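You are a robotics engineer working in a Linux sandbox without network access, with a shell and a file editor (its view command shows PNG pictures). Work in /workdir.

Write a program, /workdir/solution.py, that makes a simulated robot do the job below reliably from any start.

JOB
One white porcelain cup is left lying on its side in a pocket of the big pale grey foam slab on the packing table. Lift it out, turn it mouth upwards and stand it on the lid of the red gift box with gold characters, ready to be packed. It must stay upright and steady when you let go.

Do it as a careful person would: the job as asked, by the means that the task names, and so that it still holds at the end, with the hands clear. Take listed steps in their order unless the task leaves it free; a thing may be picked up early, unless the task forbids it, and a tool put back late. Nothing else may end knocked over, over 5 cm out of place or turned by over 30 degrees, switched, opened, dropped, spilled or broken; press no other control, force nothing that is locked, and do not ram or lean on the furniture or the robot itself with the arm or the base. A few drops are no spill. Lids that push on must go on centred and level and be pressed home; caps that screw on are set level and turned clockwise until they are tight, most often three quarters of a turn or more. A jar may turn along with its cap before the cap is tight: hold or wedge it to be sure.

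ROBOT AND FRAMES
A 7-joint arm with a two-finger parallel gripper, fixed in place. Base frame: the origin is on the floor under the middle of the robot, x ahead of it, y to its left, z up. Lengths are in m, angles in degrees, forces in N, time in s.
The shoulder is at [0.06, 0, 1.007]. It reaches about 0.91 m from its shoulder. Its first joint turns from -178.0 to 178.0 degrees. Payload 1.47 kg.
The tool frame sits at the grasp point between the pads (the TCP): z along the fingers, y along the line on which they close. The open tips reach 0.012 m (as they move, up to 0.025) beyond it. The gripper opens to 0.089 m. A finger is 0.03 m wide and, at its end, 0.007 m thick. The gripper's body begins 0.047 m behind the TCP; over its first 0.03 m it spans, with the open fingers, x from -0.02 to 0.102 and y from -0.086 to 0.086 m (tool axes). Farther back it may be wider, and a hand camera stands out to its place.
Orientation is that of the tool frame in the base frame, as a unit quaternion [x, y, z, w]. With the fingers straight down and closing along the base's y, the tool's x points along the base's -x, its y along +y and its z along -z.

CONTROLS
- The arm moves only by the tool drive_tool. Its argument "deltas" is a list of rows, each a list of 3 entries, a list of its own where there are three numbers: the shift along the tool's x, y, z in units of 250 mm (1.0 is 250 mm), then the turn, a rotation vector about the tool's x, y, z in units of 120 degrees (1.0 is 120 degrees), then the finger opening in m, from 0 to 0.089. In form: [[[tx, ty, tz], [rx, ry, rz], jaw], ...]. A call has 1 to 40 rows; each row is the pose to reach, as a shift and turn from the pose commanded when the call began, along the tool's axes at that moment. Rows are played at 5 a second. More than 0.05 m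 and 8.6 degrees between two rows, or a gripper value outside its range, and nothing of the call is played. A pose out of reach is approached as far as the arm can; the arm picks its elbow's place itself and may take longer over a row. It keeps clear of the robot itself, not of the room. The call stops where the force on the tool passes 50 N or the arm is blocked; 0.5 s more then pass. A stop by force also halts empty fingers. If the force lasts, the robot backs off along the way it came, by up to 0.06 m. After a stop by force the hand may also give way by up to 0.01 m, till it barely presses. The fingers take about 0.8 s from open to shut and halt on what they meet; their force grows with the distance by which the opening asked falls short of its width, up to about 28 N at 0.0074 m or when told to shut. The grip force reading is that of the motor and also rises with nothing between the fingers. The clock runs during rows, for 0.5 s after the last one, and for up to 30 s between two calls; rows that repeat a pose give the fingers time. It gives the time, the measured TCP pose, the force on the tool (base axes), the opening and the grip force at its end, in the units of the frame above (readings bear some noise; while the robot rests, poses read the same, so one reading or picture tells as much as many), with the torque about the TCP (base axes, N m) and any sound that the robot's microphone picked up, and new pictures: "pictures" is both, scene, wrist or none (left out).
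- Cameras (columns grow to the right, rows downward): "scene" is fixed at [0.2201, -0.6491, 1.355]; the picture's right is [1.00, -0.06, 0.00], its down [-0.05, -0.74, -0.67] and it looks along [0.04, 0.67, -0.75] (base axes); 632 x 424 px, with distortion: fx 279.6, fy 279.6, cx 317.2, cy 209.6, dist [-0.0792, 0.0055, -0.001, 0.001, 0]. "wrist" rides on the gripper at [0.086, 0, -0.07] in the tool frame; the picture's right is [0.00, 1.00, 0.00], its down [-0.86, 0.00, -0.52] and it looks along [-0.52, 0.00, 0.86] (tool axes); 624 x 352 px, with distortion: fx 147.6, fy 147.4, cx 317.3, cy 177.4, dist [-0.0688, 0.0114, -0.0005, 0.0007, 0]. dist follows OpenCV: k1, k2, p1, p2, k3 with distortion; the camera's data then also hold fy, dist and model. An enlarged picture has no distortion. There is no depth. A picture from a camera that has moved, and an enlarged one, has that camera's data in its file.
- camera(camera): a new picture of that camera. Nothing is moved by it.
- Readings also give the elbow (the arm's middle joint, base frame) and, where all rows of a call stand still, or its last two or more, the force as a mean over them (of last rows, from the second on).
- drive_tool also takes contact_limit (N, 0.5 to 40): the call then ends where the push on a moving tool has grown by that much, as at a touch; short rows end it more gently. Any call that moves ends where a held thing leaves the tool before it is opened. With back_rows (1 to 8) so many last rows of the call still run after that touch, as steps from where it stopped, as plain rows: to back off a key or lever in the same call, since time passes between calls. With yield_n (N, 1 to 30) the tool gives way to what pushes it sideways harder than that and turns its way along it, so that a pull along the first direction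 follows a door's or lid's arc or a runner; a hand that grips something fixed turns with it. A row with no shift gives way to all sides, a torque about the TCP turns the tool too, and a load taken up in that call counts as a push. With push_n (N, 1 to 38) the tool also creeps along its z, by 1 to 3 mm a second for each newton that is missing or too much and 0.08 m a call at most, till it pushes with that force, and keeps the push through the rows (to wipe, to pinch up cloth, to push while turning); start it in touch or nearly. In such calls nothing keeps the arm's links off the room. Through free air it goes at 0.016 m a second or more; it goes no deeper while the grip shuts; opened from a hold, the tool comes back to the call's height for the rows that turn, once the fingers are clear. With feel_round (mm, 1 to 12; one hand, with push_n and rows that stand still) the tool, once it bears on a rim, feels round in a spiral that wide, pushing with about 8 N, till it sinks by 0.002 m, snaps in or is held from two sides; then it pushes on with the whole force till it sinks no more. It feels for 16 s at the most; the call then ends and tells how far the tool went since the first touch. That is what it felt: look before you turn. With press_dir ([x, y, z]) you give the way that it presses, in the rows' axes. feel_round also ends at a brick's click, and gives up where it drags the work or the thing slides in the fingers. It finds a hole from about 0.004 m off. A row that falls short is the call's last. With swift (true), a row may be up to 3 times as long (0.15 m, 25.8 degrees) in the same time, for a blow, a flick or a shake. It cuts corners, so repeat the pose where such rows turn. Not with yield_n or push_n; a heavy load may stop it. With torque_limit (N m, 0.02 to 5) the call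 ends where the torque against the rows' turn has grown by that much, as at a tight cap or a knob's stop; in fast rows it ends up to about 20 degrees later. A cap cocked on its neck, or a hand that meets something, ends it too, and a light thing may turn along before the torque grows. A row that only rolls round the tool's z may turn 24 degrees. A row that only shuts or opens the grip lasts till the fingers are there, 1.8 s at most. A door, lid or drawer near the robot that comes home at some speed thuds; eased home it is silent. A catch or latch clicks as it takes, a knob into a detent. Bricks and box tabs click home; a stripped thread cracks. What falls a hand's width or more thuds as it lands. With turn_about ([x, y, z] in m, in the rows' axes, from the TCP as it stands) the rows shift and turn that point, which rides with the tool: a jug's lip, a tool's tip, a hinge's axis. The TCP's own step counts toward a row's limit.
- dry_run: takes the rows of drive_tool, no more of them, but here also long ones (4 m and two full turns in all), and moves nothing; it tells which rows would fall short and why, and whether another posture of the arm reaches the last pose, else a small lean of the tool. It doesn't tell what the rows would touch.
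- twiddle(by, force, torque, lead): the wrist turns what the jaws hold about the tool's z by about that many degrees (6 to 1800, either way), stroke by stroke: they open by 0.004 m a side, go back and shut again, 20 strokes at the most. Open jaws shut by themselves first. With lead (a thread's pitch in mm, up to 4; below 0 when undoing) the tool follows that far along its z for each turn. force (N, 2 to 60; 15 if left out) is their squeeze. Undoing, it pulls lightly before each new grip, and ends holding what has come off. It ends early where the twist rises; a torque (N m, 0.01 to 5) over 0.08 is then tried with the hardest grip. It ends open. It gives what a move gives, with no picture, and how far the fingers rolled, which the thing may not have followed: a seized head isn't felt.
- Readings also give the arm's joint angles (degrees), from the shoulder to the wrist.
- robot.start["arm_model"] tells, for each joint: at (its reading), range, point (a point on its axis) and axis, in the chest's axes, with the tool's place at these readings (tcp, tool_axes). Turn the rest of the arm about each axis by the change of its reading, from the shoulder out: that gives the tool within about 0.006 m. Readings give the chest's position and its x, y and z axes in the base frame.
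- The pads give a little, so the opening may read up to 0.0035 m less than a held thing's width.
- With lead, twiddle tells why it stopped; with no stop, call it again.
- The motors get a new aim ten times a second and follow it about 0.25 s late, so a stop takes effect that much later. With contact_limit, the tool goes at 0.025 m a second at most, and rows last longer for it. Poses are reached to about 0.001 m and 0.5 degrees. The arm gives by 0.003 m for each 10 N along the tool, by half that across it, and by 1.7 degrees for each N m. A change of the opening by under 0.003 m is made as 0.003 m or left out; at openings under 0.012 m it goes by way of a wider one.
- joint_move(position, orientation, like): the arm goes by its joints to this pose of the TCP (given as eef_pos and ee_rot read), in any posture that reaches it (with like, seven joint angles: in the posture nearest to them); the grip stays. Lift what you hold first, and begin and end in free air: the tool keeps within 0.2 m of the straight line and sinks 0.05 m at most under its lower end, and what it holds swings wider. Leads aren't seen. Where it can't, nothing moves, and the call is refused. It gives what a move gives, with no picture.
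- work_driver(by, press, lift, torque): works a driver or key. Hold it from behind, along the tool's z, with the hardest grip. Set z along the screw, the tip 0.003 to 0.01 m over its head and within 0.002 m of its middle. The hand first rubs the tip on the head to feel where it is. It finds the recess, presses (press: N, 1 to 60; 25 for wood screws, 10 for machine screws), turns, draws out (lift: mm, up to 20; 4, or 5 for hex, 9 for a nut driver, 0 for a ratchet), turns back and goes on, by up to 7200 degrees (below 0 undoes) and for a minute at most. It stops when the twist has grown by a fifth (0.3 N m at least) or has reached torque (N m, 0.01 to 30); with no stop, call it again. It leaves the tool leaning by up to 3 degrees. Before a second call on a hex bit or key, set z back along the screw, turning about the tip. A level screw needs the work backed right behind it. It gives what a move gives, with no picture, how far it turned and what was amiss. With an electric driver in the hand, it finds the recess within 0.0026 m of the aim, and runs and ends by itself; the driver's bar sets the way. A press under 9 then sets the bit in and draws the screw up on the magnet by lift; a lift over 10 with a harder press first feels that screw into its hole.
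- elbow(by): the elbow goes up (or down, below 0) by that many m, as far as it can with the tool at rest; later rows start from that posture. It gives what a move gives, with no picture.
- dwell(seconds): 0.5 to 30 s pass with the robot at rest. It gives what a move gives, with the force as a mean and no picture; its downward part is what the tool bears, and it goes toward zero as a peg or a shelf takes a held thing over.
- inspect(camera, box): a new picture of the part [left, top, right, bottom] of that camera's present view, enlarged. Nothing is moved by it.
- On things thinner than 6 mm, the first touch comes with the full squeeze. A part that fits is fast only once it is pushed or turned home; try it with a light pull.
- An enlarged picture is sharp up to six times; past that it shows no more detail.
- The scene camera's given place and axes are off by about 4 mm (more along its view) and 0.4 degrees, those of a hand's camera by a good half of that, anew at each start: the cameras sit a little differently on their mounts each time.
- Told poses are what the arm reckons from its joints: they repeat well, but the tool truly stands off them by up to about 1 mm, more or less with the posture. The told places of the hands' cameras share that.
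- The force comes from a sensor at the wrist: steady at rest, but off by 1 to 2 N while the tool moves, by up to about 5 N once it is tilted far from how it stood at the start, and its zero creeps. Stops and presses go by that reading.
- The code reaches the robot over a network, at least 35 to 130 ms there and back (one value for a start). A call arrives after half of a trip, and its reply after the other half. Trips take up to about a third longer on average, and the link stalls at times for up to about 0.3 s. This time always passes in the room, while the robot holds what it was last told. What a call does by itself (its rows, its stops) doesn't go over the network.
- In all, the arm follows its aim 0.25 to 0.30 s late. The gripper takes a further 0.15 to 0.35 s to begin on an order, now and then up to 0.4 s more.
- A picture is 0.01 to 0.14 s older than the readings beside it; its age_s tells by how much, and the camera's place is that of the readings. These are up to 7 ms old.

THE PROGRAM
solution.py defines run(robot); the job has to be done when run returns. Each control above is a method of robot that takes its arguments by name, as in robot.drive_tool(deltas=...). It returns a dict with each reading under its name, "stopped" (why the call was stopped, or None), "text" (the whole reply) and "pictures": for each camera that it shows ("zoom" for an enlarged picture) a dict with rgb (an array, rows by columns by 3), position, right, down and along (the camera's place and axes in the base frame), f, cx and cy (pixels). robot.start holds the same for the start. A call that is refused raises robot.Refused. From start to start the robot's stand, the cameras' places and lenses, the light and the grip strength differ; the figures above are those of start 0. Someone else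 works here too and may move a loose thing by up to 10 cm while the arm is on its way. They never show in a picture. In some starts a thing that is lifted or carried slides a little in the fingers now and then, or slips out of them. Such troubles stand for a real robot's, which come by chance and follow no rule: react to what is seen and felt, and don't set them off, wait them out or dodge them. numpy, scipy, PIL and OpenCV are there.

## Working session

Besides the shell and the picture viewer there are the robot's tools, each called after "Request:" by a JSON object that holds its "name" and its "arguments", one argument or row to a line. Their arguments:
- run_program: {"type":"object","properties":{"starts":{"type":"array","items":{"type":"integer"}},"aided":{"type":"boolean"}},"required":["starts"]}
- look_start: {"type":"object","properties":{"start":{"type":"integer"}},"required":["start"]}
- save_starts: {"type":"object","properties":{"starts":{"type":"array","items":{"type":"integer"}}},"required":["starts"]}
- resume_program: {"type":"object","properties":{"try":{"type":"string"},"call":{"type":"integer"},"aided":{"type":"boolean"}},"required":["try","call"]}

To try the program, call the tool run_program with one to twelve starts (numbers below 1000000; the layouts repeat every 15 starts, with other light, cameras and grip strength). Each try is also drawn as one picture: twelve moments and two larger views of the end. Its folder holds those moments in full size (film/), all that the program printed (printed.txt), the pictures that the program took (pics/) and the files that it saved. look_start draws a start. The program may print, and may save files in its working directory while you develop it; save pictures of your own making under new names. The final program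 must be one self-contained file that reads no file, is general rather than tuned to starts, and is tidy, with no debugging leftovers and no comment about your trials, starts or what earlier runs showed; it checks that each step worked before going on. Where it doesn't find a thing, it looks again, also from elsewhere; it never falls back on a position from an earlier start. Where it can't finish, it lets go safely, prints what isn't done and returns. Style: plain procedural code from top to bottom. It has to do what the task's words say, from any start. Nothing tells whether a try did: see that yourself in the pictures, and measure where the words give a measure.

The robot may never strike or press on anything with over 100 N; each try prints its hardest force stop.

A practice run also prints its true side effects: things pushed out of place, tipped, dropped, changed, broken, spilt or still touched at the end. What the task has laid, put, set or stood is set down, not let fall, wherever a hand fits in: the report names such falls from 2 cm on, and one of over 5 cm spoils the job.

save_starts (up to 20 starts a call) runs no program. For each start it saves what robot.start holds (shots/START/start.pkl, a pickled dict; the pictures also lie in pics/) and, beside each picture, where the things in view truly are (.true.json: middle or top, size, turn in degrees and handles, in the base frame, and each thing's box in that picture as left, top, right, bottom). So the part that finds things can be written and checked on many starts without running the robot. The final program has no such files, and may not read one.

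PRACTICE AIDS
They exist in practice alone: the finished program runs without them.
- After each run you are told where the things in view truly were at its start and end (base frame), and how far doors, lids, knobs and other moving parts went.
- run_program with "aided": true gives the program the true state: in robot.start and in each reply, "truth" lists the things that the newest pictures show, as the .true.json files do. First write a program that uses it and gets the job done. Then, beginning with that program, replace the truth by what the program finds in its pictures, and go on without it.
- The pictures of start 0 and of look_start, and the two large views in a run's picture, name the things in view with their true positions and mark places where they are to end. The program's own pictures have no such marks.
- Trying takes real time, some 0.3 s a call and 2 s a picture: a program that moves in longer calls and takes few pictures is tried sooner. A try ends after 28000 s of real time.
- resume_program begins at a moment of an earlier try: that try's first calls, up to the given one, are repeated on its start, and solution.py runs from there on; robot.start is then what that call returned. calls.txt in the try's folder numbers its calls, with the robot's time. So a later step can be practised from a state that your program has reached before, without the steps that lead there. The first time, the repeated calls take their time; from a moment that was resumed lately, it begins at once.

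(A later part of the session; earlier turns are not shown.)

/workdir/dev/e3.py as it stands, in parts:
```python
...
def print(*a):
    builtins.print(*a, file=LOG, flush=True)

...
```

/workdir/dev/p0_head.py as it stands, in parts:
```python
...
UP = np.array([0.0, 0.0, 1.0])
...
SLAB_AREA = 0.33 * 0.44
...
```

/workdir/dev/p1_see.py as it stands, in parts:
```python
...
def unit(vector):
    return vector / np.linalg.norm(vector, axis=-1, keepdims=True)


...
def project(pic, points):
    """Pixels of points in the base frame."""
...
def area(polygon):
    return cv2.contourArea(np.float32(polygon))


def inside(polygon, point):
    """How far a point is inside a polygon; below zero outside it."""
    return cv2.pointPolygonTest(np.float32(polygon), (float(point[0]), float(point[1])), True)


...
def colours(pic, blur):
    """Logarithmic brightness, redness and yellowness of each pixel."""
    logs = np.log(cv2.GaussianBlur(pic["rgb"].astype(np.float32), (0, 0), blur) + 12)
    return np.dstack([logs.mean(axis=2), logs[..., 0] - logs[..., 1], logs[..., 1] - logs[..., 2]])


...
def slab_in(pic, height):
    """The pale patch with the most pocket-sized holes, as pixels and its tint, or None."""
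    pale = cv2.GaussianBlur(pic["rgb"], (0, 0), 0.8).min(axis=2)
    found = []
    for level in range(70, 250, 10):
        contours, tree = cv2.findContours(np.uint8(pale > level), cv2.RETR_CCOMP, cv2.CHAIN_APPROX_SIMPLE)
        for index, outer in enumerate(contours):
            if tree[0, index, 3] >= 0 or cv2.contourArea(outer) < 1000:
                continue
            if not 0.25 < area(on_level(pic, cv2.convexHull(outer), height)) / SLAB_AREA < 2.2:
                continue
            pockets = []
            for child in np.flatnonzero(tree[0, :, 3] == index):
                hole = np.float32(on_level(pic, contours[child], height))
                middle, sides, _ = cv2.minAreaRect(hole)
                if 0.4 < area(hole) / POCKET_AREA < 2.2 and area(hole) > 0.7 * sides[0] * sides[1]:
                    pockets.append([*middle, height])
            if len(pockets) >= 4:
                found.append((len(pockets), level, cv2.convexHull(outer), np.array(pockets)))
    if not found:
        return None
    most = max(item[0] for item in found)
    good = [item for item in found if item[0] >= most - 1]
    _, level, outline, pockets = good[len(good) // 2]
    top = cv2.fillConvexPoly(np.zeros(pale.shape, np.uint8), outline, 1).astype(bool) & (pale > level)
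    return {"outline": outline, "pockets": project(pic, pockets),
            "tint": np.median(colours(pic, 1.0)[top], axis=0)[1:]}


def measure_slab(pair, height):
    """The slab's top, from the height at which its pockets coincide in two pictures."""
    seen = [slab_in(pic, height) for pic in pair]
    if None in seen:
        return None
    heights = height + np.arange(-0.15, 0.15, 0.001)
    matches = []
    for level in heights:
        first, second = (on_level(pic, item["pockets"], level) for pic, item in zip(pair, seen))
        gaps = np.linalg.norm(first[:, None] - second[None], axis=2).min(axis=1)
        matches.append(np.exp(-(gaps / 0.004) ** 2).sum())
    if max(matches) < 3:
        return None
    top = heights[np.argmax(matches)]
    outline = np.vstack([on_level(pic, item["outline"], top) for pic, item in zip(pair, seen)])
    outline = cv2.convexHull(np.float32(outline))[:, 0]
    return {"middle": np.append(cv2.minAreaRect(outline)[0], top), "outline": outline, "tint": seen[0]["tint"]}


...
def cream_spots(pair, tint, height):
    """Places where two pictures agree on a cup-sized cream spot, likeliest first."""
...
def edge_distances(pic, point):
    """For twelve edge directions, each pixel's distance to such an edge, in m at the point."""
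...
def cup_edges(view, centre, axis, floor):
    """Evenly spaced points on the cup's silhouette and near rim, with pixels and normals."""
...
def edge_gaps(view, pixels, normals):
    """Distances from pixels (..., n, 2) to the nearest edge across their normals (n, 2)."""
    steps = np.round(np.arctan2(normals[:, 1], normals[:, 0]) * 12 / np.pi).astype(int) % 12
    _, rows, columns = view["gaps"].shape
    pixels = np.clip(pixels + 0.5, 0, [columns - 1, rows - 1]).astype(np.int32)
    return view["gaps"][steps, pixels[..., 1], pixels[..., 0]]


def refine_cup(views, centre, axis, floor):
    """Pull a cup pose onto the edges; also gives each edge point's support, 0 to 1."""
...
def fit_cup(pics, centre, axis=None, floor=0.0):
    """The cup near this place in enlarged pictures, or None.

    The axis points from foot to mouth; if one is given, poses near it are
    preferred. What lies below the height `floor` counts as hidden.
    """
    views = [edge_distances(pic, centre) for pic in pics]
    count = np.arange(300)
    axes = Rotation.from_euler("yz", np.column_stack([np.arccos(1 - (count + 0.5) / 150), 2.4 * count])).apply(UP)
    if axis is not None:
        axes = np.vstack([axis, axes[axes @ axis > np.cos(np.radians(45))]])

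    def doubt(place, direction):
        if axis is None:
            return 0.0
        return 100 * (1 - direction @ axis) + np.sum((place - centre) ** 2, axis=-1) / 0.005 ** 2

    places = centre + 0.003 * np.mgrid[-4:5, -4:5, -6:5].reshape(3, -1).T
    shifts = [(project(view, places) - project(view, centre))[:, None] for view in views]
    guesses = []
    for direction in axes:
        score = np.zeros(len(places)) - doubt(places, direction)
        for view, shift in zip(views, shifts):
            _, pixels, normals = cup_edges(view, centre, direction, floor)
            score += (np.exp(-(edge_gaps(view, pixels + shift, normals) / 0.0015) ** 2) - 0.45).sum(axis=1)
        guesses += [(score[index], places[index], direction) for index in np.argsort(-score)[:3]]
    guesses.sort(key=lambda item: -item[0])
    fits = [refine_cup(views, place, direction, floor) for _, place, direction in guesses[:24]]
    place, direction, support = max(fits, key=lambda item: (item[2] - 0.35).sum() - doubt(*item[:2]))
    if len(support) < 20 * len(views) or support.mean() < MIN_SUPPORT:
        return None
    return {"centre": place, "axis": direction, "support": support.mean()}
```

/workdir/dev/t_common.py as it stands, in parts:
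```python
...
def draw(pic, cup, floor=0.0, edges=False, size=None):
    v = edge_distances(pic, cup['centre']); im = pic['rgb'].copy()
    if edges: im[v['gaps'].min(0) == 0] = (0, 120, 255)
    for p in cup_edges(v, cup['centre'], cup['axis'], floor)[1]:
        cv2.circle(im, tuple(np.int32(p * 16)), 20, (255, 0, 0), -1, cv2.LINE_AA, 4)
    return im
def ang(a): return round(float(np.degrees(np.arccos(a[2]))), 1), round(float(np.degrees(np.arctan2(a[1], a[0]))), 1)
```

```bash
cd /workdir; cat dev/t_common.py; ls runs/007_start27/pics runs/007_start23/pics | tr '\n' ' '; cat > dev/t5.py <<'EOF'
import sys; sys.path.insert(0,'dev')
from t_common import *
import pickle
d=pickle.load(open('runs/007_start27/data.pkl','rb'))
print([x[0] for x in d])
pair=d[0][1][0]
ims=[]
for p in pair:
    s=slab_in(p,0.8)
    im=p['rgb'].copy(); cv2.polylines(im,[s['outline']],True,(0,255,0),1)
    c=colours(p,1.5)-[0,*s['tint']]
    y=np.uint8(np.clip(128+c[...,2]*800,0,255)); r=np.uint8(np.clip(128+c[...,1]*800,0,255))
    ims.append(np.hstack([im,np.dstack([y]*3),np.dstack([r]*3)]))
    print(p['rgb'].shape, s['tint'])
w=min(i.shape[1] for i in ims)
out=np.vstack([i[:,:w] for i in ims])
cv2.imwrite('dev/v.png',out[...,::-1])
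print(out.shape)
EOF
python3 dev/t5.py
```

```text
import pickle, glob, json, time, sys
exec(open('/workdir/dev/p0_head.py').read() + open('/workdir/dev/p1_see.py').read())
MIN_SUPPORT = 0.0
def tr(x, n):
    t = [t for t in x if t['name'] == n]
    return t[0] if t else None
def draw(pic, cup, floor=0.0, edges=False, size=None):
    v = edge_distances(pic, cup['centre']); im = pic['rgb'].copy()
    if edges: im[v['gaps'].min(0) == 0] = (0, 120, 255)
    for p in cup_edges(v, cup['centre'], cup['axis'], floor)[1]:
        cv2.circle(im, tuple(np.int32(p * 16)), 20, (255, 0, 0), -1, cv2.LINE_AA, 4)
    return im
def ang(a): return round(float(np.degrees(np.arccos(a[2]))), 1), round(float(np.degrees(np.arctan2(a[1], a[0]))), 1)
runs/007_start23/pics: 000_scene.json 000_scene.png 000_wrist.json 000_wrist.png 002_zoom.json 002_zoom.png 003_wrist.json 003_wrist.png 006_zoom.json 006_zoom.png 007_wrist.json 007_wrist.png 008_scene.json 008_scene.png 010_zoom.json 010_zoom.png 012_zoom.json 012_zoom.png 015_zoom.json 015_zoom.png 018_zoom.json 018_zoom.png 020_zoom.json 020_zoom.png 022_zoom.json 022_zoom.png 025_zoom.json 025_zoom.png 034_zoom.json 034_zoom.png 039_wrist.json 039_wrist.png 041_wrist.json 041_wrist.png 042_zoom.json 042_zoom.png 081_zoom.json 081_zoom.png 082_wrist.json 082_wrist.png 084_zoom.json 084_zoom.png 085_wrist.json 085_wrist.png 086_scene.json 086_scene.png 088_zoom.json 088_zoom.png 090_zoom.json 090_zoom.png 093_zoom.json 093_zoom.png 095_zoom.json 095_zoom.png 104_zoom.json 104_zoom.png 108_wrist.json 108_wrist.png 110_wrist.json 110_wrist.png 111_zoom.json 111_zoom.png 147_zoom.json 147_zoom.png 148_wrist.json 148_wrist.png 150_zoom.json 150_zoom.png 151_wrist.json 151_wrist.png 152_scene.json 152_scene.png 154_zoom.json 154_zoom.png 156_zoom.json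 156_zoom.png 158_zoom.json 158_zoom.png  runs/007_start27/pics: 000_scene.json 000_scene.png 000_wrist.json 000_wrist.png 002_zoom.json 002_zoom.png 003_wrist.json 003_wrist.png 006_zoom.json 006_zoom.png 007_wrist.json 007_wrist.png 008_scene.json 008_scene.png 010_zoom.json 010_zoom.png 011_wrist.json 011_wrist.png 013_zoom.json 013_zoom.png 014_wrist.json 014_wrist.png 017_zoom.json 017_zoom.png 019_zoom.json 019_zoom.png 021_zoom.json 021_zoom.png 026_zoom.json 026_zoom.png 027_wrist.json 027_wrist.png 030_zoom.json 030_zoom.png 031_wrist.json 031_wrist.png 033_zoom.json 033_zoom.png 035_zoom.json 035_zoom.png 038_zoom.json 038_zoom.png ['measure_slab', 'fit_box', 'cream_spots', 'cream_spots', 'cream_spots', 'fit_cup', 'fit_cup', 'fit_cup', 'cream_spots', 'fit_cup', 'fit_cup', 'fit_cup']
(350, 624, 3) [-0.00970125 -0.0271039 ]
(350, 624, 3) [-0.01188421 -0.07324815]
(700, 1872, 3)
```

View /workdir/dev/v.png

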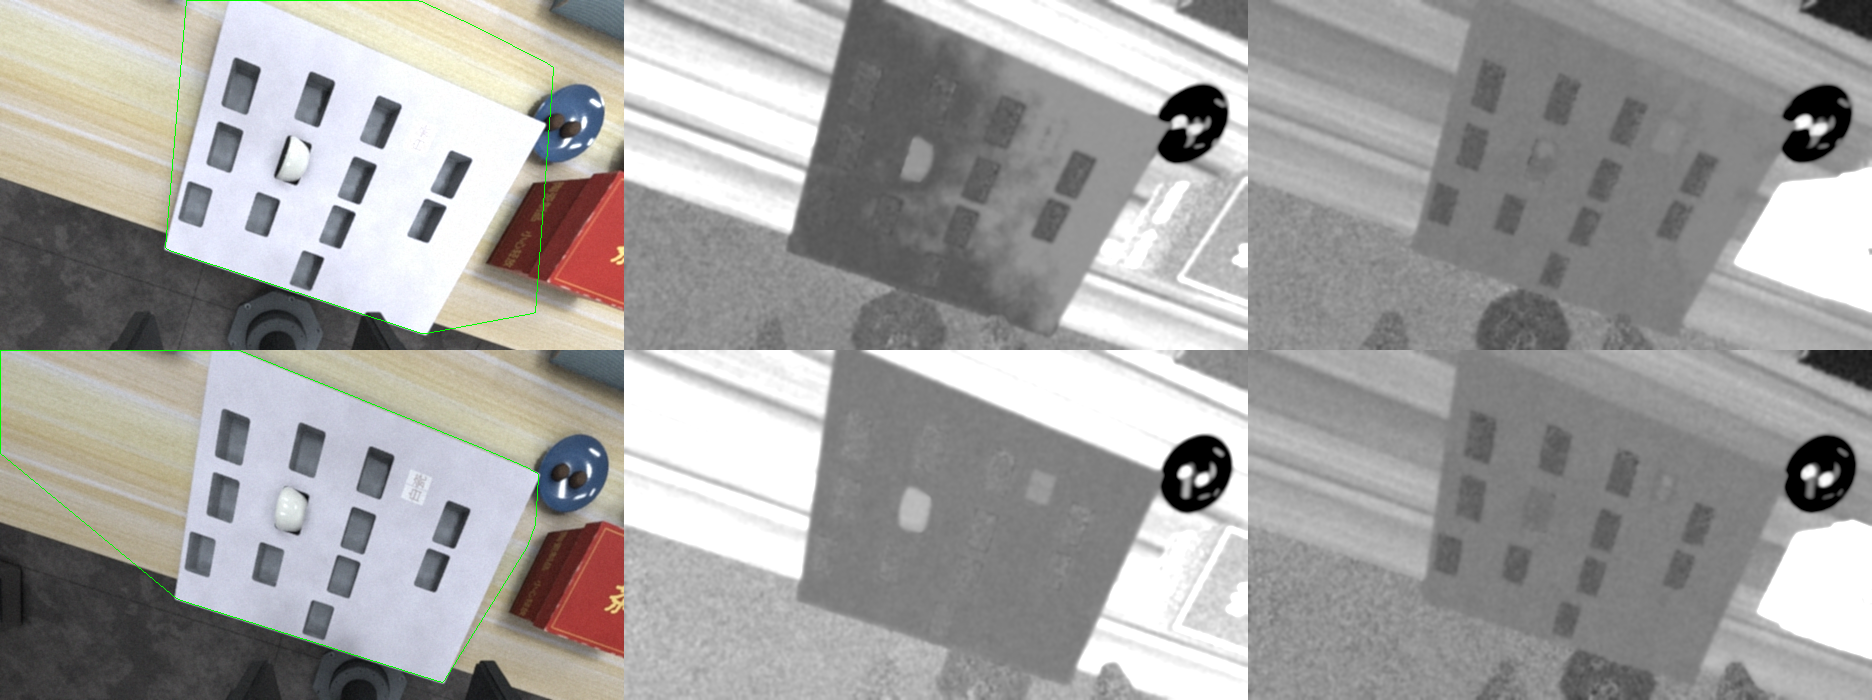

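```bash
cd /workdir; cat > dev/t6.py <<'EOF'
import sys; sys.path.insert(0,'dev')
from t_common import *
d=pickle.load(open('runs/007_start23/data.pkl','rb'))
fits=[x for x in d if x[0]=='fit_cup' and len(x[1][0])==3 and x[3] is not None]
rows=[]
for f in fits[1:]:
    rows.append(np.hstack([draw(p,f[3],f[2]['floor']) for p in f[1][0]]))
    print(f[3], f[1][1], f[2])
cv2.imwrite('dev/v.png',np.vstack(rows)[...,::-1])
EOF
python3 dev/t6.py
```

```text
{'centre': array([ 0.64566512, -0.25900255,  0.81574837]), 'axis': array([0.42114056, 0.42272938, 0.80245903]), 'support': np.float32(0.83260494)} [ 0.65446303 -0.25200164  0.81140911] {'floor': np.float64(0.8050000000000002)}
{'centre': array([ 0.64955223, -0.2565875 ,  0.82650572]), 'axis': array([ 0.05343453,  0.20349859, -0.97761602]), 'support': np.float32(0.6809698)} [ 0.65290449 -0.25028916  0.82162926] {'floor': np.float64(0.8050000000000002)}
```

View /workdir/dev/v.png

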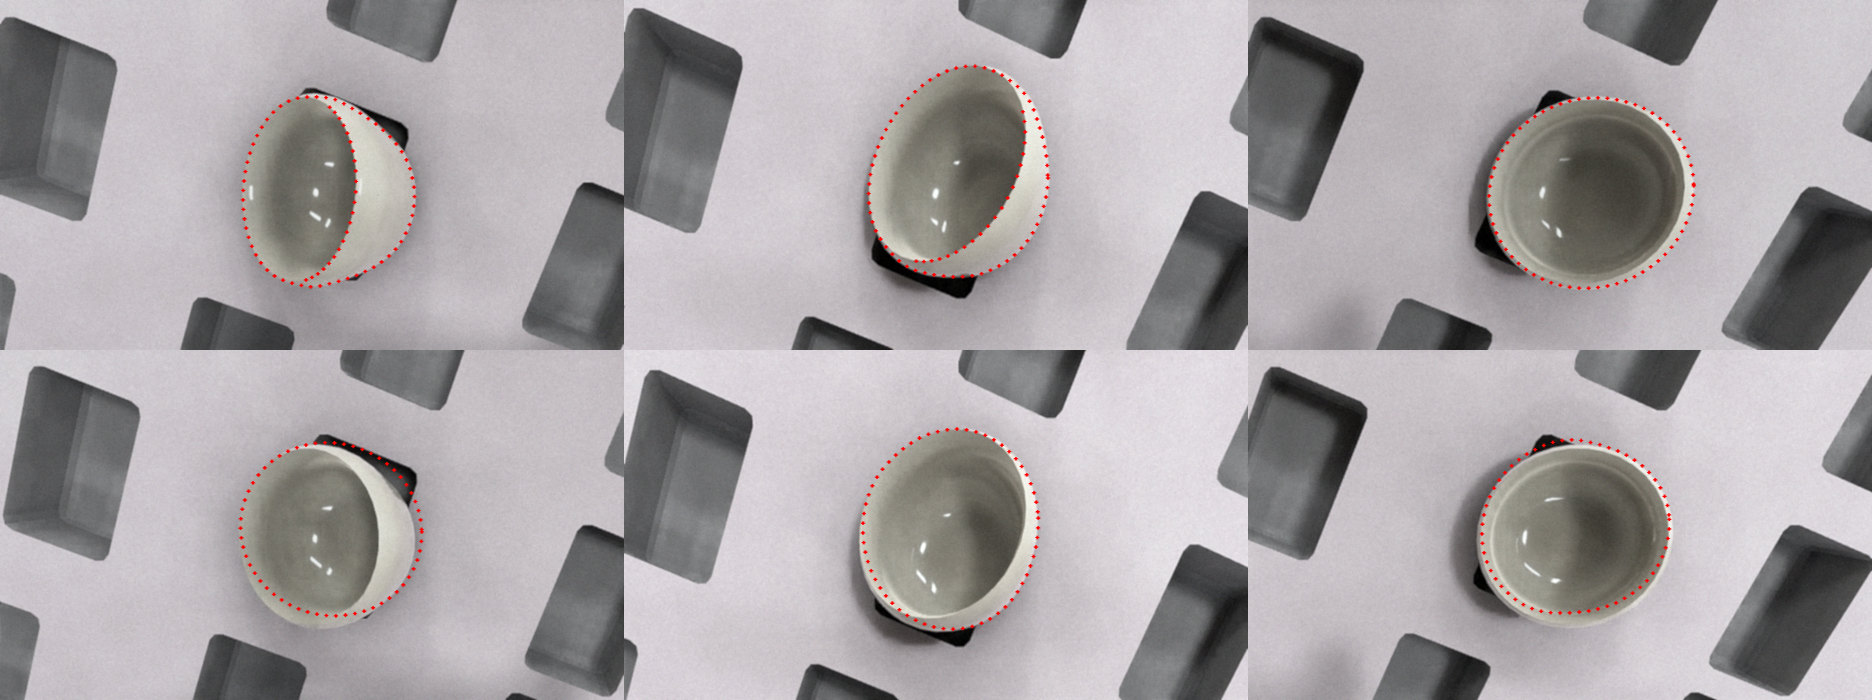

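```bash
cd /workdir; cat > dev/t6.py <<'EOF'
import sys; sys.path.insert(0,'dev')
from t_common import *
d=pickle.load(open('runs/007_start23/data.pkl','rb'))
f=[x for x in d if x[0]=='fit_cup' and len(x[1][0])==3 and x[3] is not None][-1]
pics,centre=f[1]; floor=f[2]['floor']
views=[edge_distances(p,centre) for p in pics]
c,a,s=refine_cup(views,np.array([0.647,-0.258,0.817]),unit(np.array([.25,.25,.93])),floor)
c,a,s=refine_cup(views,c,a,floor)
print(c,ang(a),s.mean(),(s-.35).sum())
c2,a2,s2=refine_cup(views,f[3]['centre'],f[3]['axis'],floor); print(c2,ang(a2),s2.mean(),(s2-.35).sum())
out=np.hstack([draw(p,dict(centre=c,axis=a),floor,True) for p in pics])
cv2.imwrite('dev/v.png',out[...,::-1])
count = np.arange(300)
axes = Rotation.from_euler("yz", np.column_stack([np.arccos(1 - (count + 0.5) / 150), 2.4 * count])).apply(UP)
places = centre + 0.003 * np.mgrid[-4:5, -4:5, -6:5].reshape(3, -1).T
shifts = [(project(view, places) - project(view, centre))[:, None] for view in views]
g=[]
for direction in axes:
    score = np.zeros(len(places))
    for view, shift in zip(views, shifts):
        _, pixels, normals = cup_edges(view, centre, direction, floor)
        score += (np.exp(-(edge_gaps(view, pixels + shift, normals) / 0.0015) ** 2) - 0.45).sum(axis=1)
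    g.append((score.max(),places[score.argmax()],direction))
g.sort(key=lambda x:-x[0])
for x in g[:30]:
    c,a,s=refine_cup(views,x[1],x[2],floor)
    print(round(x[0],1),x[1].round(3),ang(x[2]),'->',c.round(3),ang(a),round(s.mean(),2),round((s-.35).sum(),1))
EOF
python3 dev/t6.py
```

```text
[ 0.64728564 -0.25442755  0.81288478] (13.0, 1.4) 0.59151465 54.823826
[ 0.6498127  -0.25690686  0.82580022] (165.1, 81.8) 0.6812361 60.94744
70.6 [ 0.647 -0.253  0.831] (163.1, -29.6) -> [ 0.646 -0.253  0.827] (156.5, -19.4) 0.66 57.1
70.5 [ 0.65  -0.256  0.831] (175.3, 75.5) -> [ 0.648 -0.256  0.828] (169.4, 45.2) 0.67 59.0
67.3 [ 0.653 -0.259  0.822] (137.4, 112.6) -> [ 0.652 -0.259  0.821] (139.0, 109.9) 0.68 59.2
66.3 [ 0.653 -0.253  0.828] (149.7, -154.7) -> [ 0.653 -0.253  0.825] (143.0, -146.7) 0.65 54.6
65.3 [ 0.644 -0.253  0.831] (150.5, -17.2) -> [ 0.643 -0.253  0.828] (144.0, -9.8) 0.59 45.0
65.1 [ 0.653 -0.256  0.831] (139.2, 165.1) -> [ 0.653 -0.256  0.828] (135.3, 168.1) 0.6 46.5
65.0 [ 0.653 -0.256  0.831] (147.5, 152.7) -> [ 0.652 -0.257  0.828] (139.5, 130.7) 0.65 56.7
65.0 [ 0.65  -0.253  0.828] (171.9, -62.1) -> [ 0.649 -0.255  0.826] (173.5, -16.6) 0.63 51.7
64.5 [ 0.65  -0.259  0.828] (145.4, 100.2) -> [ 0.649 -0.259  0.826] (143.1, 91.1) 0.64 53.5
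64.2 [ 0.647 -0.247  0.822] (128.6, -65.1) -> [ 0.647 -0.247  0.822] (131.5, -66.0) 0.65 53.6
61.9 [ 0.653 -0.253  0.825] (156.4, -134.7) -> [ 0.653 -0.252  0.823] (149.2, -129.7) 0.66 56.7
61.8 [ 0.647 -0.253  0.81 ] (27.1, 40.2) -> [ 0.648 -0.254  0.809] (23.9, 48.5) 0.61 57.8
61.8 [ 0.647 -0.256  0.831] (167.6, 22.9) -> [ 0.647 -0.256  0.828] (165.2, 23.7) 0.63 52.1
61.7 [ 0.65  -0.25   0.825] (142.8, -89.8) -> [ 0.65  -0.25   0.824] (147.2, -93.5) 0.64 53.3
61.5 [ 0.647 -0.256  0.819] (143.4, 47.7) -> [ 0.646 -0.255  0.82 ] (148.8, 33.9) 0.68 56.6
61.5 [ 0.647 -0.256  0.807] (33.2, 60.2) -> [ 0.646 -0.256  0.807] (32.9, 52.6) 0.59 52.5
61.4 [ 0.653 -0.256  0.825] (142.2, 132.6) -> [ 0.653 -0.257  0.824] (141.9, 134.5) 0.64 52.7
61.4 [ 0.65  -0.253  0.831] (165.9, -114.6) -> [ 0.65  -0.253  0.829] (166.2, -116.2) 0.55 37.2
61.2 [ 0.65  -0.256  0.831] (164.4, 107.9) -> [ 0.649 -0.257  0.828] (156.0, 85.5) 0.63 51.6
61.0 [ 0.653 -0.256  0.831] (153.7, 172.8) -> [ 0.654 -0.255  0.826] (140.9, -165.1) 0.66 57.7
60.6 [ 0.647 -0.25   0.825] (139.8, -57.4) -> [ 0.646 -0.251  0.824] (142.2, -45.2) 0.65 55.6
60.5 [ 0.65  -0.259  0.828] (155.5, 87.8) -> [ 0.65  -0.26   0.824] (144.7, 88.2) 0.67 58.7
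60.3 [ 0.647 -0.25   0.825] (154.6, -49.7) -> [ 0.647 -0.25   0.826] (156.9, -47.9) 0.64 53.3
60.3 [ 0.653 -0.25   0.822] (146.1, -122.3) -> [ 0.652 -0.251  0.822] (150.2, -126.8) 0.69 61.3
59.5 [ 0.653 -0.256  0.825] (158.4, 140.4) -> [ 0.652 -0.256  0.825] (163.8, 132.6) 0.64 53.8
59.4 [ 0.647 -0.259  0.822] (135.8, 60.0) -> [ 0.647 -0.259  0.821] (136.8, 57.5) 0.65 54.4
59.4 [ 0.647 -0.256  0.819] (148.9, 67.7) -> [ 0.646 -0.255  0.821] (153.3, 47.3) 0.67 55.6
59.2 [ 0.647 -0.256  0.831] (160.6, 55.4) -> [ 0.648 -0.257  0.829] (155.1, 78.5) 0.63 52.9
59.1 [ 0.647 -0.256  0.822] (152.9, 35.3) -> [ 0.646 -0.255  0.822] (152.4, 19.1) 0.64 51.1
58.4 [ 0.65  -0.25   0.828] (138.0, -109.9) -> [ 0.651 -0.25   0.826] (135.2, -119.3) 0.65 54.6
```

View /workdir/dev/v.png

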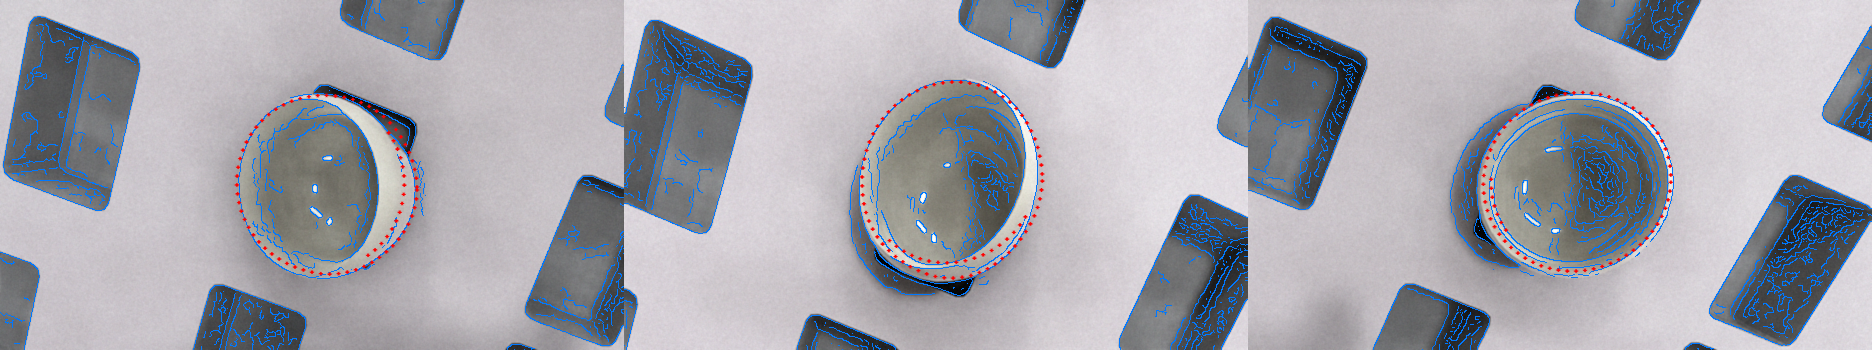

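```bash
cd /workdir; cat > dev/t6.py <<'EOF'
import sys; sys.path.insert(0,'dev')
from t_common import *
d=pickle.load(open('runs/007_start23/data.pkl','rb'))
f=[x for x in d if x[0]=='fit_cup' and len(x[1][0])==3 and x[3] is not None][-1]
pics,centre=f[1]; floor=f[2]['floor']
views=[edge_distances(p,centre) for p in pics]
rng=np.random.default_rng(0)
res=[]
for k in range(300):
    a=unit(UP+rng.normal(0,.35,3)*[1,1,0])
    c,a,s=refine_cup(views,np.array([0.648,-0.258,0.817])+rng.normal(0,.003,3),a,floor)
    res.append(((s-.35).sum(),s.mean(),c,a))
res.sort(key=lambda x:-x[0])
for r in res[:8]: print(round(r[0],1),round(r[1],2),r[2].round(4),ang(r[3]))
c,a=res[0][2:]
out=np.hstack([draw(p,dict(centre=c,axis=a),floor,True) for p in pics])
cv2.imwrite('dev/v.png',out[...,::-1])
EOF
python3 dev/t6.py
```

```text
109.0 0.83 [ 0.6466 -0.2551  0.8158] (23.8, 44.7)
106.0 0.82 [ 0.6468 -0.2549  0.8151] (23.3, 45.6)
81.7 0.71 [ 0.6468 -0.2551  0.8167] (26.8, 55.4)
81.5 0.72 [ 0.6471 -0.2545  0.8134] (16.2, 54.7)
81.3 0.71 [ 0.6469 -0.255   0.8148] (19.2, 50.4)
80.3 0.71 [ 0.6471 -0.2546  0.8133] (16.1, 48.5)
80.0 0.7 [ 0.6464 -0.2549  0.8164] (26.4, 56.2)
76.0 0.68 [ 0.6468 -0.2551  0.8166] (28.1, 43.2)
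```

View /workdir/dev/v.png

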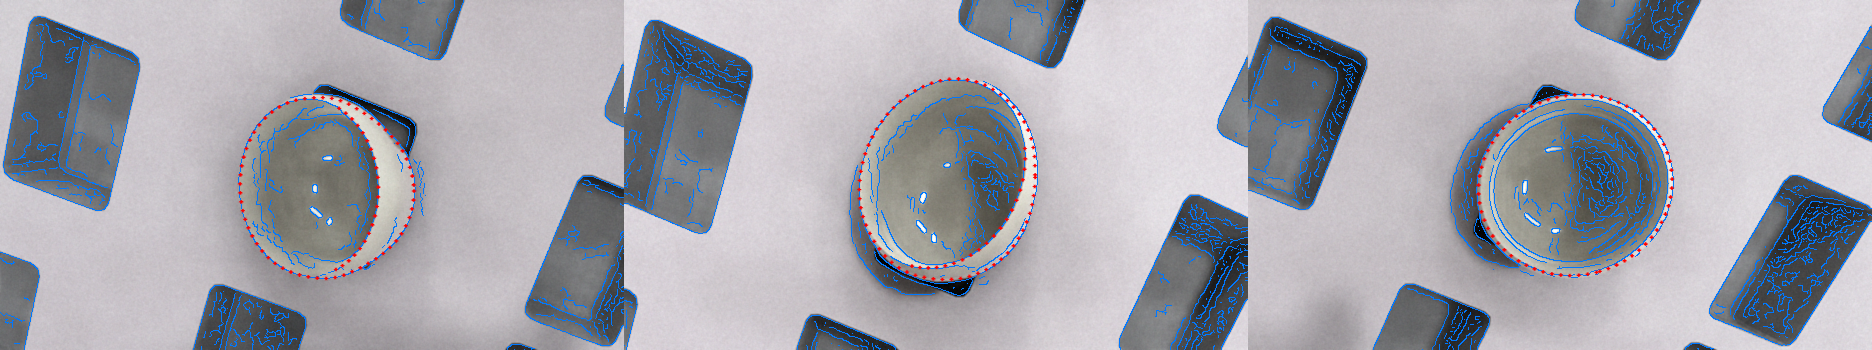

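```bash
cd /workdir; cat dev/t1.py; cat dev/t3.py; nproc; python3 - <<'EOF'
import re
s=open('dev/p1_see.py').read()
old=s[s.index('    count = np.arange(300)'):s.index('    if axis is not None:\n        axes = np.vstack')]
new='''    count = np.arange(900)
    axes = Rotation.from_euler("yz", np.column_stack([np.arccos(1 - (count + 0.5) / 450), 2.4 * count])).apply(UP)
'''
s=s.replace(old,new)
old=s[s.index('    places = centre + 0.003 * np.mgrid'):s.index('    guesses.sort(key=lambda item: -item[0])')]
new='''    # Many places look alike from one camera, so each view scores only its distinct shifts.
    places = centre + np.mgrid[-12:13, -12:13, -18:13:2].reshape(3, -1).T / 1000
    shifts = [np.unique(np.round((project(view, places) - project(view, centre)) * view["pixel"], 3),
                        axis=0, return_inverse=True) for view in views]
    guesses = []
    for direction in axes:
        score = np.zeros(len(places)) - doubt(places, direction)
        for view, (shift, index) in zip(views, shifts):
            _, pixels, normals = cup_edges(view, centre, direction, floor)
            gaps = edge_gaps(view, pixels + shift[:, None] / view["pixel"], normals)
            score += (np.exp(-(gaps / 0.0012) ** 2) - 0.45).sum(axis=1)[index.ravel()]
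        guesses.append((score.max(), places[score.argmax()], direction))
'''
s=s.replace(old,new)
open('dev/p1_see.py','w').write(s)
EOF
cat > dev/t7.py <<'EOF'
import sys,os; os.environ['OMP_NUM_THREADS']='1'; os.environ['OPENBLAS_NUM_THREADS']='1'; sys.path.insert(0,'dev')
from t_common import *
from multiprocessing import Pool
cv2.setNumThreads(1)
def job(fn):
    out=[]
    for name,a,k,r in pickle.load(open(fn,'rb')):
        if name!='fit_cup': continue
        t=time.process_time(); n=fit_cup(*a,**k); t=time.process_time()-t
        if r is None: out.append(f"{fn[5:16]} n={len(a[0])} NEG new support {0 if n is None else n['support']:.2f} t{t:.1f}"); continue
        dd=np.linalg.norm(n['centre']-r['centre'])*1000; da=np.degrees(np.arccos(min(1,n['axis']@r['axis'])))
        flag = dd>1.5 or da>2.5 or abs(n['support']-r['support'])>.05
        if flag: out.append(f"{fn[5:16]} n={len(a[0])} d {dd:.1f}mm {da:.1f}deg sup {r['support']:.2f}->{n['support']:.2f} {r['centre'].round(3)}{ang(r['axis'])} -> {n['centre'].round(3)}{ang(n['axis'])} t{t:.1f}")
        else: out.append('same %d %.1f'%(len(a[0]),t))
    return out
if __name__=='__main__':
    with Pool(os.cpu_count()) as p: res=sum(p.map(job,sorted(sum([glob.glob(g+'/data.pkl') for g in sys.argv[1:]],[]))),[])
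    print('\n'.join(r for r in res if not r.startswith('same'))); print(sum(r.startswith('same') for r in res),'same', [r for r in res if r.startswith('same')][:6])
EOF
python3 dev/t7.py 'runs/007_*'
```

```text
exec(open('/workdir/dev/t_common.py').read())
rng = np.random.default_rng(0); A = unit(np.array([1, 1, 0.]))
res = {}
for d in sorted(glob.glob('/workdir/runs/00[45]*')):
    o = {x['name']: x for x in pickle.load(open(d + '/e.pkl', 'rb'))}
    for names, floor in ((('side-1', 'side1'), 0.807), (('pre',), 0.807), (('lifted',), 0), (('turned',), 0), (('over',), 0), (('end',), 0)):
        if '004' in d and names[0] in ('over', 'end'): continue
        t = tr(o[names[0]]['truth'], 'porcelain cup'); c = np.array(t['centre'])
        true = A * np.sin(np.radians(t['tilt'])) + UP * np.cos(np.radians(t['tilt'])) if t['tilt'] > 50 else UP
        pics = [o[n]['zoom'] for n in names]
        for rep in range(2):
            ax = None if len(names) > 1 else unit(true + rng.normal(0, .1, 3))
            f = fit_cup(pics, c + rng.uniform(-.005, .005, 3), ax, floor)
            res.setdefault(names[0], []).append((np.linalg.norm(f['centre'] - c) * 1000, np.degrees(np.arccos(min(1, f['axis'] @ true))), f['support']))
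        f = fit_cup(pics, c + pics[0]['right'] * rng.choice([-.06, .06]), ax, floor)
        res.setdefault('  wrong ' + names[0], []).append((0, 0, f['support'] if f else 0))
for k, v in res.items():
    v = np.array(v); print(k, 'pos', np.round(np.percentile(v[:, 0], [50, 90, 100]), 1), 'ang', np.round(np.percentile(v[:, 1], [50, 90, 100]), 1), 'sup', np.round(np.percentile(v[:, 2], [0, 50, 100]), 2))
exec(open('/workdir/dev/t_common.py').read())
for s in sorted(int(p.split('/')[-1]) for p in glob.glob('/workdir/shots/*')):
    d = pickle.load(open(f'/workdir/shots/{s}/start.pkl', 'rb'))
    T = sum((json.load(open(f'/workdir/shots/{s}/pics/000_{c}.true.json'))['things'] for c in ('scene', 'wrist')), [])
    foam = np.array(tr(T, 'porcelain cup')['centre']) - [0.0655, 0.0497, 0]
    line = str(s)
    for c in ('scene', 'wrist'):
        pic = d['pictures'][c]; t0 = time.time(); f = slab_in(pic, 0.8)
        line += ' | none' if f is None else ' | %d %s %.1fs' % (len(f['pockets']), np.round((on_level(pic, f['pockets'], .8).mean(0) - foam[:2]) * 100).astype(int), time.time() - t0)
    print(line)
for d in sorted(glob.glob('/workdir/runs/005*')):
    o = {x['name']: x for x in pickle.load(open(d + '/e.pkl', 'rb'))}
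    for x in o.values(): x['pics']['wrist']['on_hand'] = True
    lid = np.array(tr(o['over']['truth'], 'small gift box lid')['centre']) + [0, 0, .013]
    show = lambda b: 'none' if b is None else '%s %.0f' % (np.round((b[:3] - lid) * 1000).astype(int), (b[3] + 45) % 180 - 90)
    t0 = time.time(); b = fit_box([o['survey']['pics']['wrist'], o['side-1']['pics']['wrist'], o['survey']['pics']['scene']]); t1 = time.time() - t0
    k = np.r_[lid + [.06, .05, .002], 60]
    sl = measure_slab([o['survey']['zoom'], o['side1']['pics']['wrist']], 0.8)
    print(d[-7:], show(b), '%.1fs' % t1, '|', ' | '.join(show(fit_box([o[n]['pics']['wrist']], k)) for n in ('turned', 'over', 'end')), '| slab', None if sl is None else np.round(sl['middle'], 3))
2
007_start23 n=3 NEG new support 0.28 t11.2
007_start23 n=3 NEG new support 0.21 t9.9
007_start23 n=3 NEG new support 0.31 t9.4
007_start23 n=1 d 1.1mm 3.7deg sup 0.89->0.91 [ 0.643 -0.262  0.816](37.5, 40.5) -> [ 0.643 -0.262  0.815](39.0, 45.9) t0.6
007_start23 n=1 d 1.2mm 10.5deg sup 0.89->0.86 [ 0.332 -0.623  0.903](4.1, 149.0) -> [ 0.331 -0.623  0.903](6.5, -29.8) t0.5
007_start23 n=3 d 12.3mm 145.7deg sup 0.68->0.83 [ 0.65  -0.257  0.827](167.9, 75.3) -> [ 0.647 -0.255  0.815](23.3, 45.6) t8.4
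007_start27 n=3 NEG new support 0.25 t8.4
007_start27 n=3 NEG new support 0.20 t9.6
007_start27 n=3 NEG new support 0.26 t9.8
007_start27 n=3 NEG new support 0.38 t8.1
007_start27 n=3 NEG new support 0.00 t4.1
007_start27 n=3 NEG new support 0.34 t10.7
007_start28 n=3 NEG new support 0.20 t9.0
007_start28 n=3 NEG new support 0.25 t7.9
007_start28 n=3 NEG new support 0.21 t10.2
76 same ['same 3 7.2', 'same 1 0.6', 'same 1 0.9', 'same 1 0.8', 'same 3 8.6', 'same 1 0.6']
```

```bash
cd /workdir; python3 - <<'EOF'
s=open('dev/p1_see.py').read()
s=s.replace('''    pale = cv2.GaussianBlur(pic["rgb"], (0, 0), 0.8).min(axis=2)
''','''    smooth = cv2.GaussianBlur(pic["rgb"].astype(np.float32), (0, 0), 0.8)
    pale = smooth.min(axis=2) - np.maximum(smooth[..., 0] - smooth[..., 2], 0)
''')
s=s.replace("for level in range(70, 250, 10):","for level in range(60, 250, 10):")
old=s[s.index('    top = cv2.fillConvexPoly'):s.index('def measure_slab')]
new='''    top = cv2.fillConvexPoly(np.zeros(pale.shape, np.uint8), outline, 1).astype(bool) & (pale > level)
    unclipped = top & (smooth.max(axis=2) < 245)
    return {"outline": outline, "pockets": project(pic, pockets), "tints": colours(pic, 1.0)[unclipped, 1:]}


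'''
s=s.replace(old,new)
s=s.replace('''    return {"middle": np.append(cv2.minAreaRect(outline)[0], top), "outline": outline, "tint": seen[0]["tint"]}''',
'''    tints = np.vstack([item["tints"] for item in seen])
    return {"middle": np.append(cv2.minAreaRect(outline)[0], top), "outline": outline,
            "tint": np.median(tints, axis=0) if len(tints) else np.zeros(2)}''')
s=s.replace('as pixels and its tint, or None','as pixels and their tints, or None')
open('dev/p1_see.py','w').write(s)
EOF
cat > dev/t8.py <<'EOF'
import sys; sys.path.insert(0,'dev')
from t_common import *
for fn in sorted(sum([glob.glob(g+'/data.pkl') for g in sys.argv[1:]],[])):
    for name,a,k,r in pickle.load(open(fn,'rb')):
        if name!='measure_slab': continue
        s=measure_slab(*a)
        if s is None: print(fn,'NONE'); continue
        seen=[slab_in(p,.8) for p in a[0]]
        sp=cream_spots(a[0],s['tint'],s['middle'][2])
        print(fn[5:-9],s['middle'].round(3),'A%.2f'%(area(s['outline'])/SLAB_AREA),[len(x['pockets']) for x in seen],[len(x['tints'])//1000 for x in seen],s['tint'].round(3),[(x.round(3).tolist(),inside(s['outline'],x)>0) for x in sp[:3]])
        break
EOF
python3 dev/t8.py 'runs/00[67]_*'; python3 dev/t3.py | head -15
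```

```text
006_start16 [ 0.695 -0.199  0.804] A1.36 [11, 11] [63, 66] [ 0.026 -0.051] [([0.688, -0.22, 0.807], True), ([0.91, -0.204, 0.781], False)]
006_start18 [ 0.728 -0.243  0.809] A1.35 [11, 11] [70, 70] [ 0.025 -0.064] [([0.725, -0.258, 0.81], True)]
007_start20 [ 0.665 -0.224  0.809] A1.24 [11, 11] [64, 64] [0.046 0.001] [([0.651, -0.254, 0.81], True), ([0.871, -0.234, 0.789], False)]
007_start21 [ 0.661 -0.307  0.81 ] A1.00 [11, 11] [65, 64] [0.07  0.014] [([0.724, -0.259, 0.811], True)]
007_start22 [ 0.694 -0.202  0.811] A1.24 [11, 11] [64, 65] [ 0.038 -0.008] [([0.689, -0.222, 0.809], True), ([0.917, -0.207, 0.78], False), ([0.812, -0.242, 0.903], True)]
007_start23 [ 0.662 -0.23   0.804] A1.25 [11, 11] [63, 65] [ 0.022 -0.023] [([0.655, -0.254, 0.803], True), ([0.88, -0.235, 0.774], False)]
007_start24 [ 0.666 -0.226  0.803] A1.24 [11, 11] [63, 64] [0.054 0.023] [([0.653, -0.256, 0.801], True), ([0.878, -0.237, 0.775], False)]
007_start25 [ 0.663 -0.233  0.805] A1.25 [11, 11] [63, 63] [ 0.023 -0.026] [([0.881, -0.241, 0.779], False), ([0.656, -0.257, 0.807], True)]
007_start26 [ 0.587 -0.305  0.803] A1.00 [11, 11] [61, 61] [ 0.078 -0.018] [([0.652, -0.255, 0.805], True), ([0.877, -0.237, 0.774], False), ([0.827, -0.233, 0.859], True)]
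007_start27 [ 0.633 -0.286  0.807] A1.58 [11, 11] [17, 72] [-0.011 -0.072] [([0.654, -0.258, 0.811], True), ([0.876, -0.241, 0.785], False)]
007_start28 [ 0.658 -0.233  0.802] A1.28 [11, 11] [61, 62] [ 0.057 -0.018] [([0.82, -0.238, 0.872], True), ([0.856, -0.242, 0.803], True), ([0.652, -0.253, 0.802], True)]
007_start29 [ 0.661 -0.23   0.804] A1.25 [11, 11] [62, 63] [ 0.065 -0.027] [([0.882, -0.239, 0.774], False), ([0.834, -0.235, 0.853], True), ([0.654, -0.255, 0.804], True)]
007_start30 [ 0.733 -0.237  0.806] A1.23 [11, 11] [60, 63] [0.092 0.009] [([0.728, -0.257, 0.805], True), ([0.944, -0.242, 0.785], False)]
007_start31 [ 0.685 -0.202  0.8  ] A1.21 [11, 11] [60, 62] [0.068 0.004] [([0.686, -0.218, 0.8], True), ([0.911, -0.201, 0.77], False), ([0.492, -0.625, 0.758], False)]
0 | 10 [2 2] 0.1s | 10 [3 4] 0.0s
1 | 10 [3 1] 0.1s | 6 [-3 -4] 0.1s
2 | 11 [4 4] 0.1s | 10 [4 2] 0.1s
3 | 11 [3 3] 0.1s | 10 [4 1] 0.1s
4 | 11 [2 3] 0.1s | 10 [3 1] 0.1s
5 | 7 [-3  3] 0.1s | 7 [ 3 -3] 0.1s
6 | 11 [3 3] 0.1s | 5 [-5 -3] 0.1s
7 | 10 [3 2] 0.1s | 7 [ 4 -3] 0.0s
8 | 11 [3 3] 0.1s | 12 [3 3] 0.1s
9 | 10 [3 1] 0.1s | 7 [-1 -1] 0.1s
10 | 10 [3 2] 0.1s | 10 [3 3] 0.1s
11 | 10 [4 2] 0.1s | 8 [-1  0] 0.0s
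12 | 11 [3 3] 0.1s | 10 [3 1] 0.0s
13 | 11 [3 3] 0.1s | 10 [3 1] 0.0s
14 | 11 [3 4] 0.1s | 9 [ 3 -1] 0.1s
```

```bash
cd /workdir; cat > dev/t5.py <<'EOF'
import sys; sys.path.insert(0,'dev')
from t_common import *
ims=[]
for r in ('007_start28','007_start27','006_start16'):
    pair=pickle.load(open(f'runs/{r}/data.pkl','rb'))[0][1][0]
    row=[]
    for p in pair:
        s=slab_in(p,0.8)
        im=p['rgb'].copy(); cv2.polylines(im,[s['outline']],True,(0,255,0),1); row.append(im[:340])
    ims.append(np.hstack(row))
cv2.imwrite('dev/v.png',np.vstack(ims)[...,::-1])
EOF
python3 dev/t5.py
```

```text
(no output)
```

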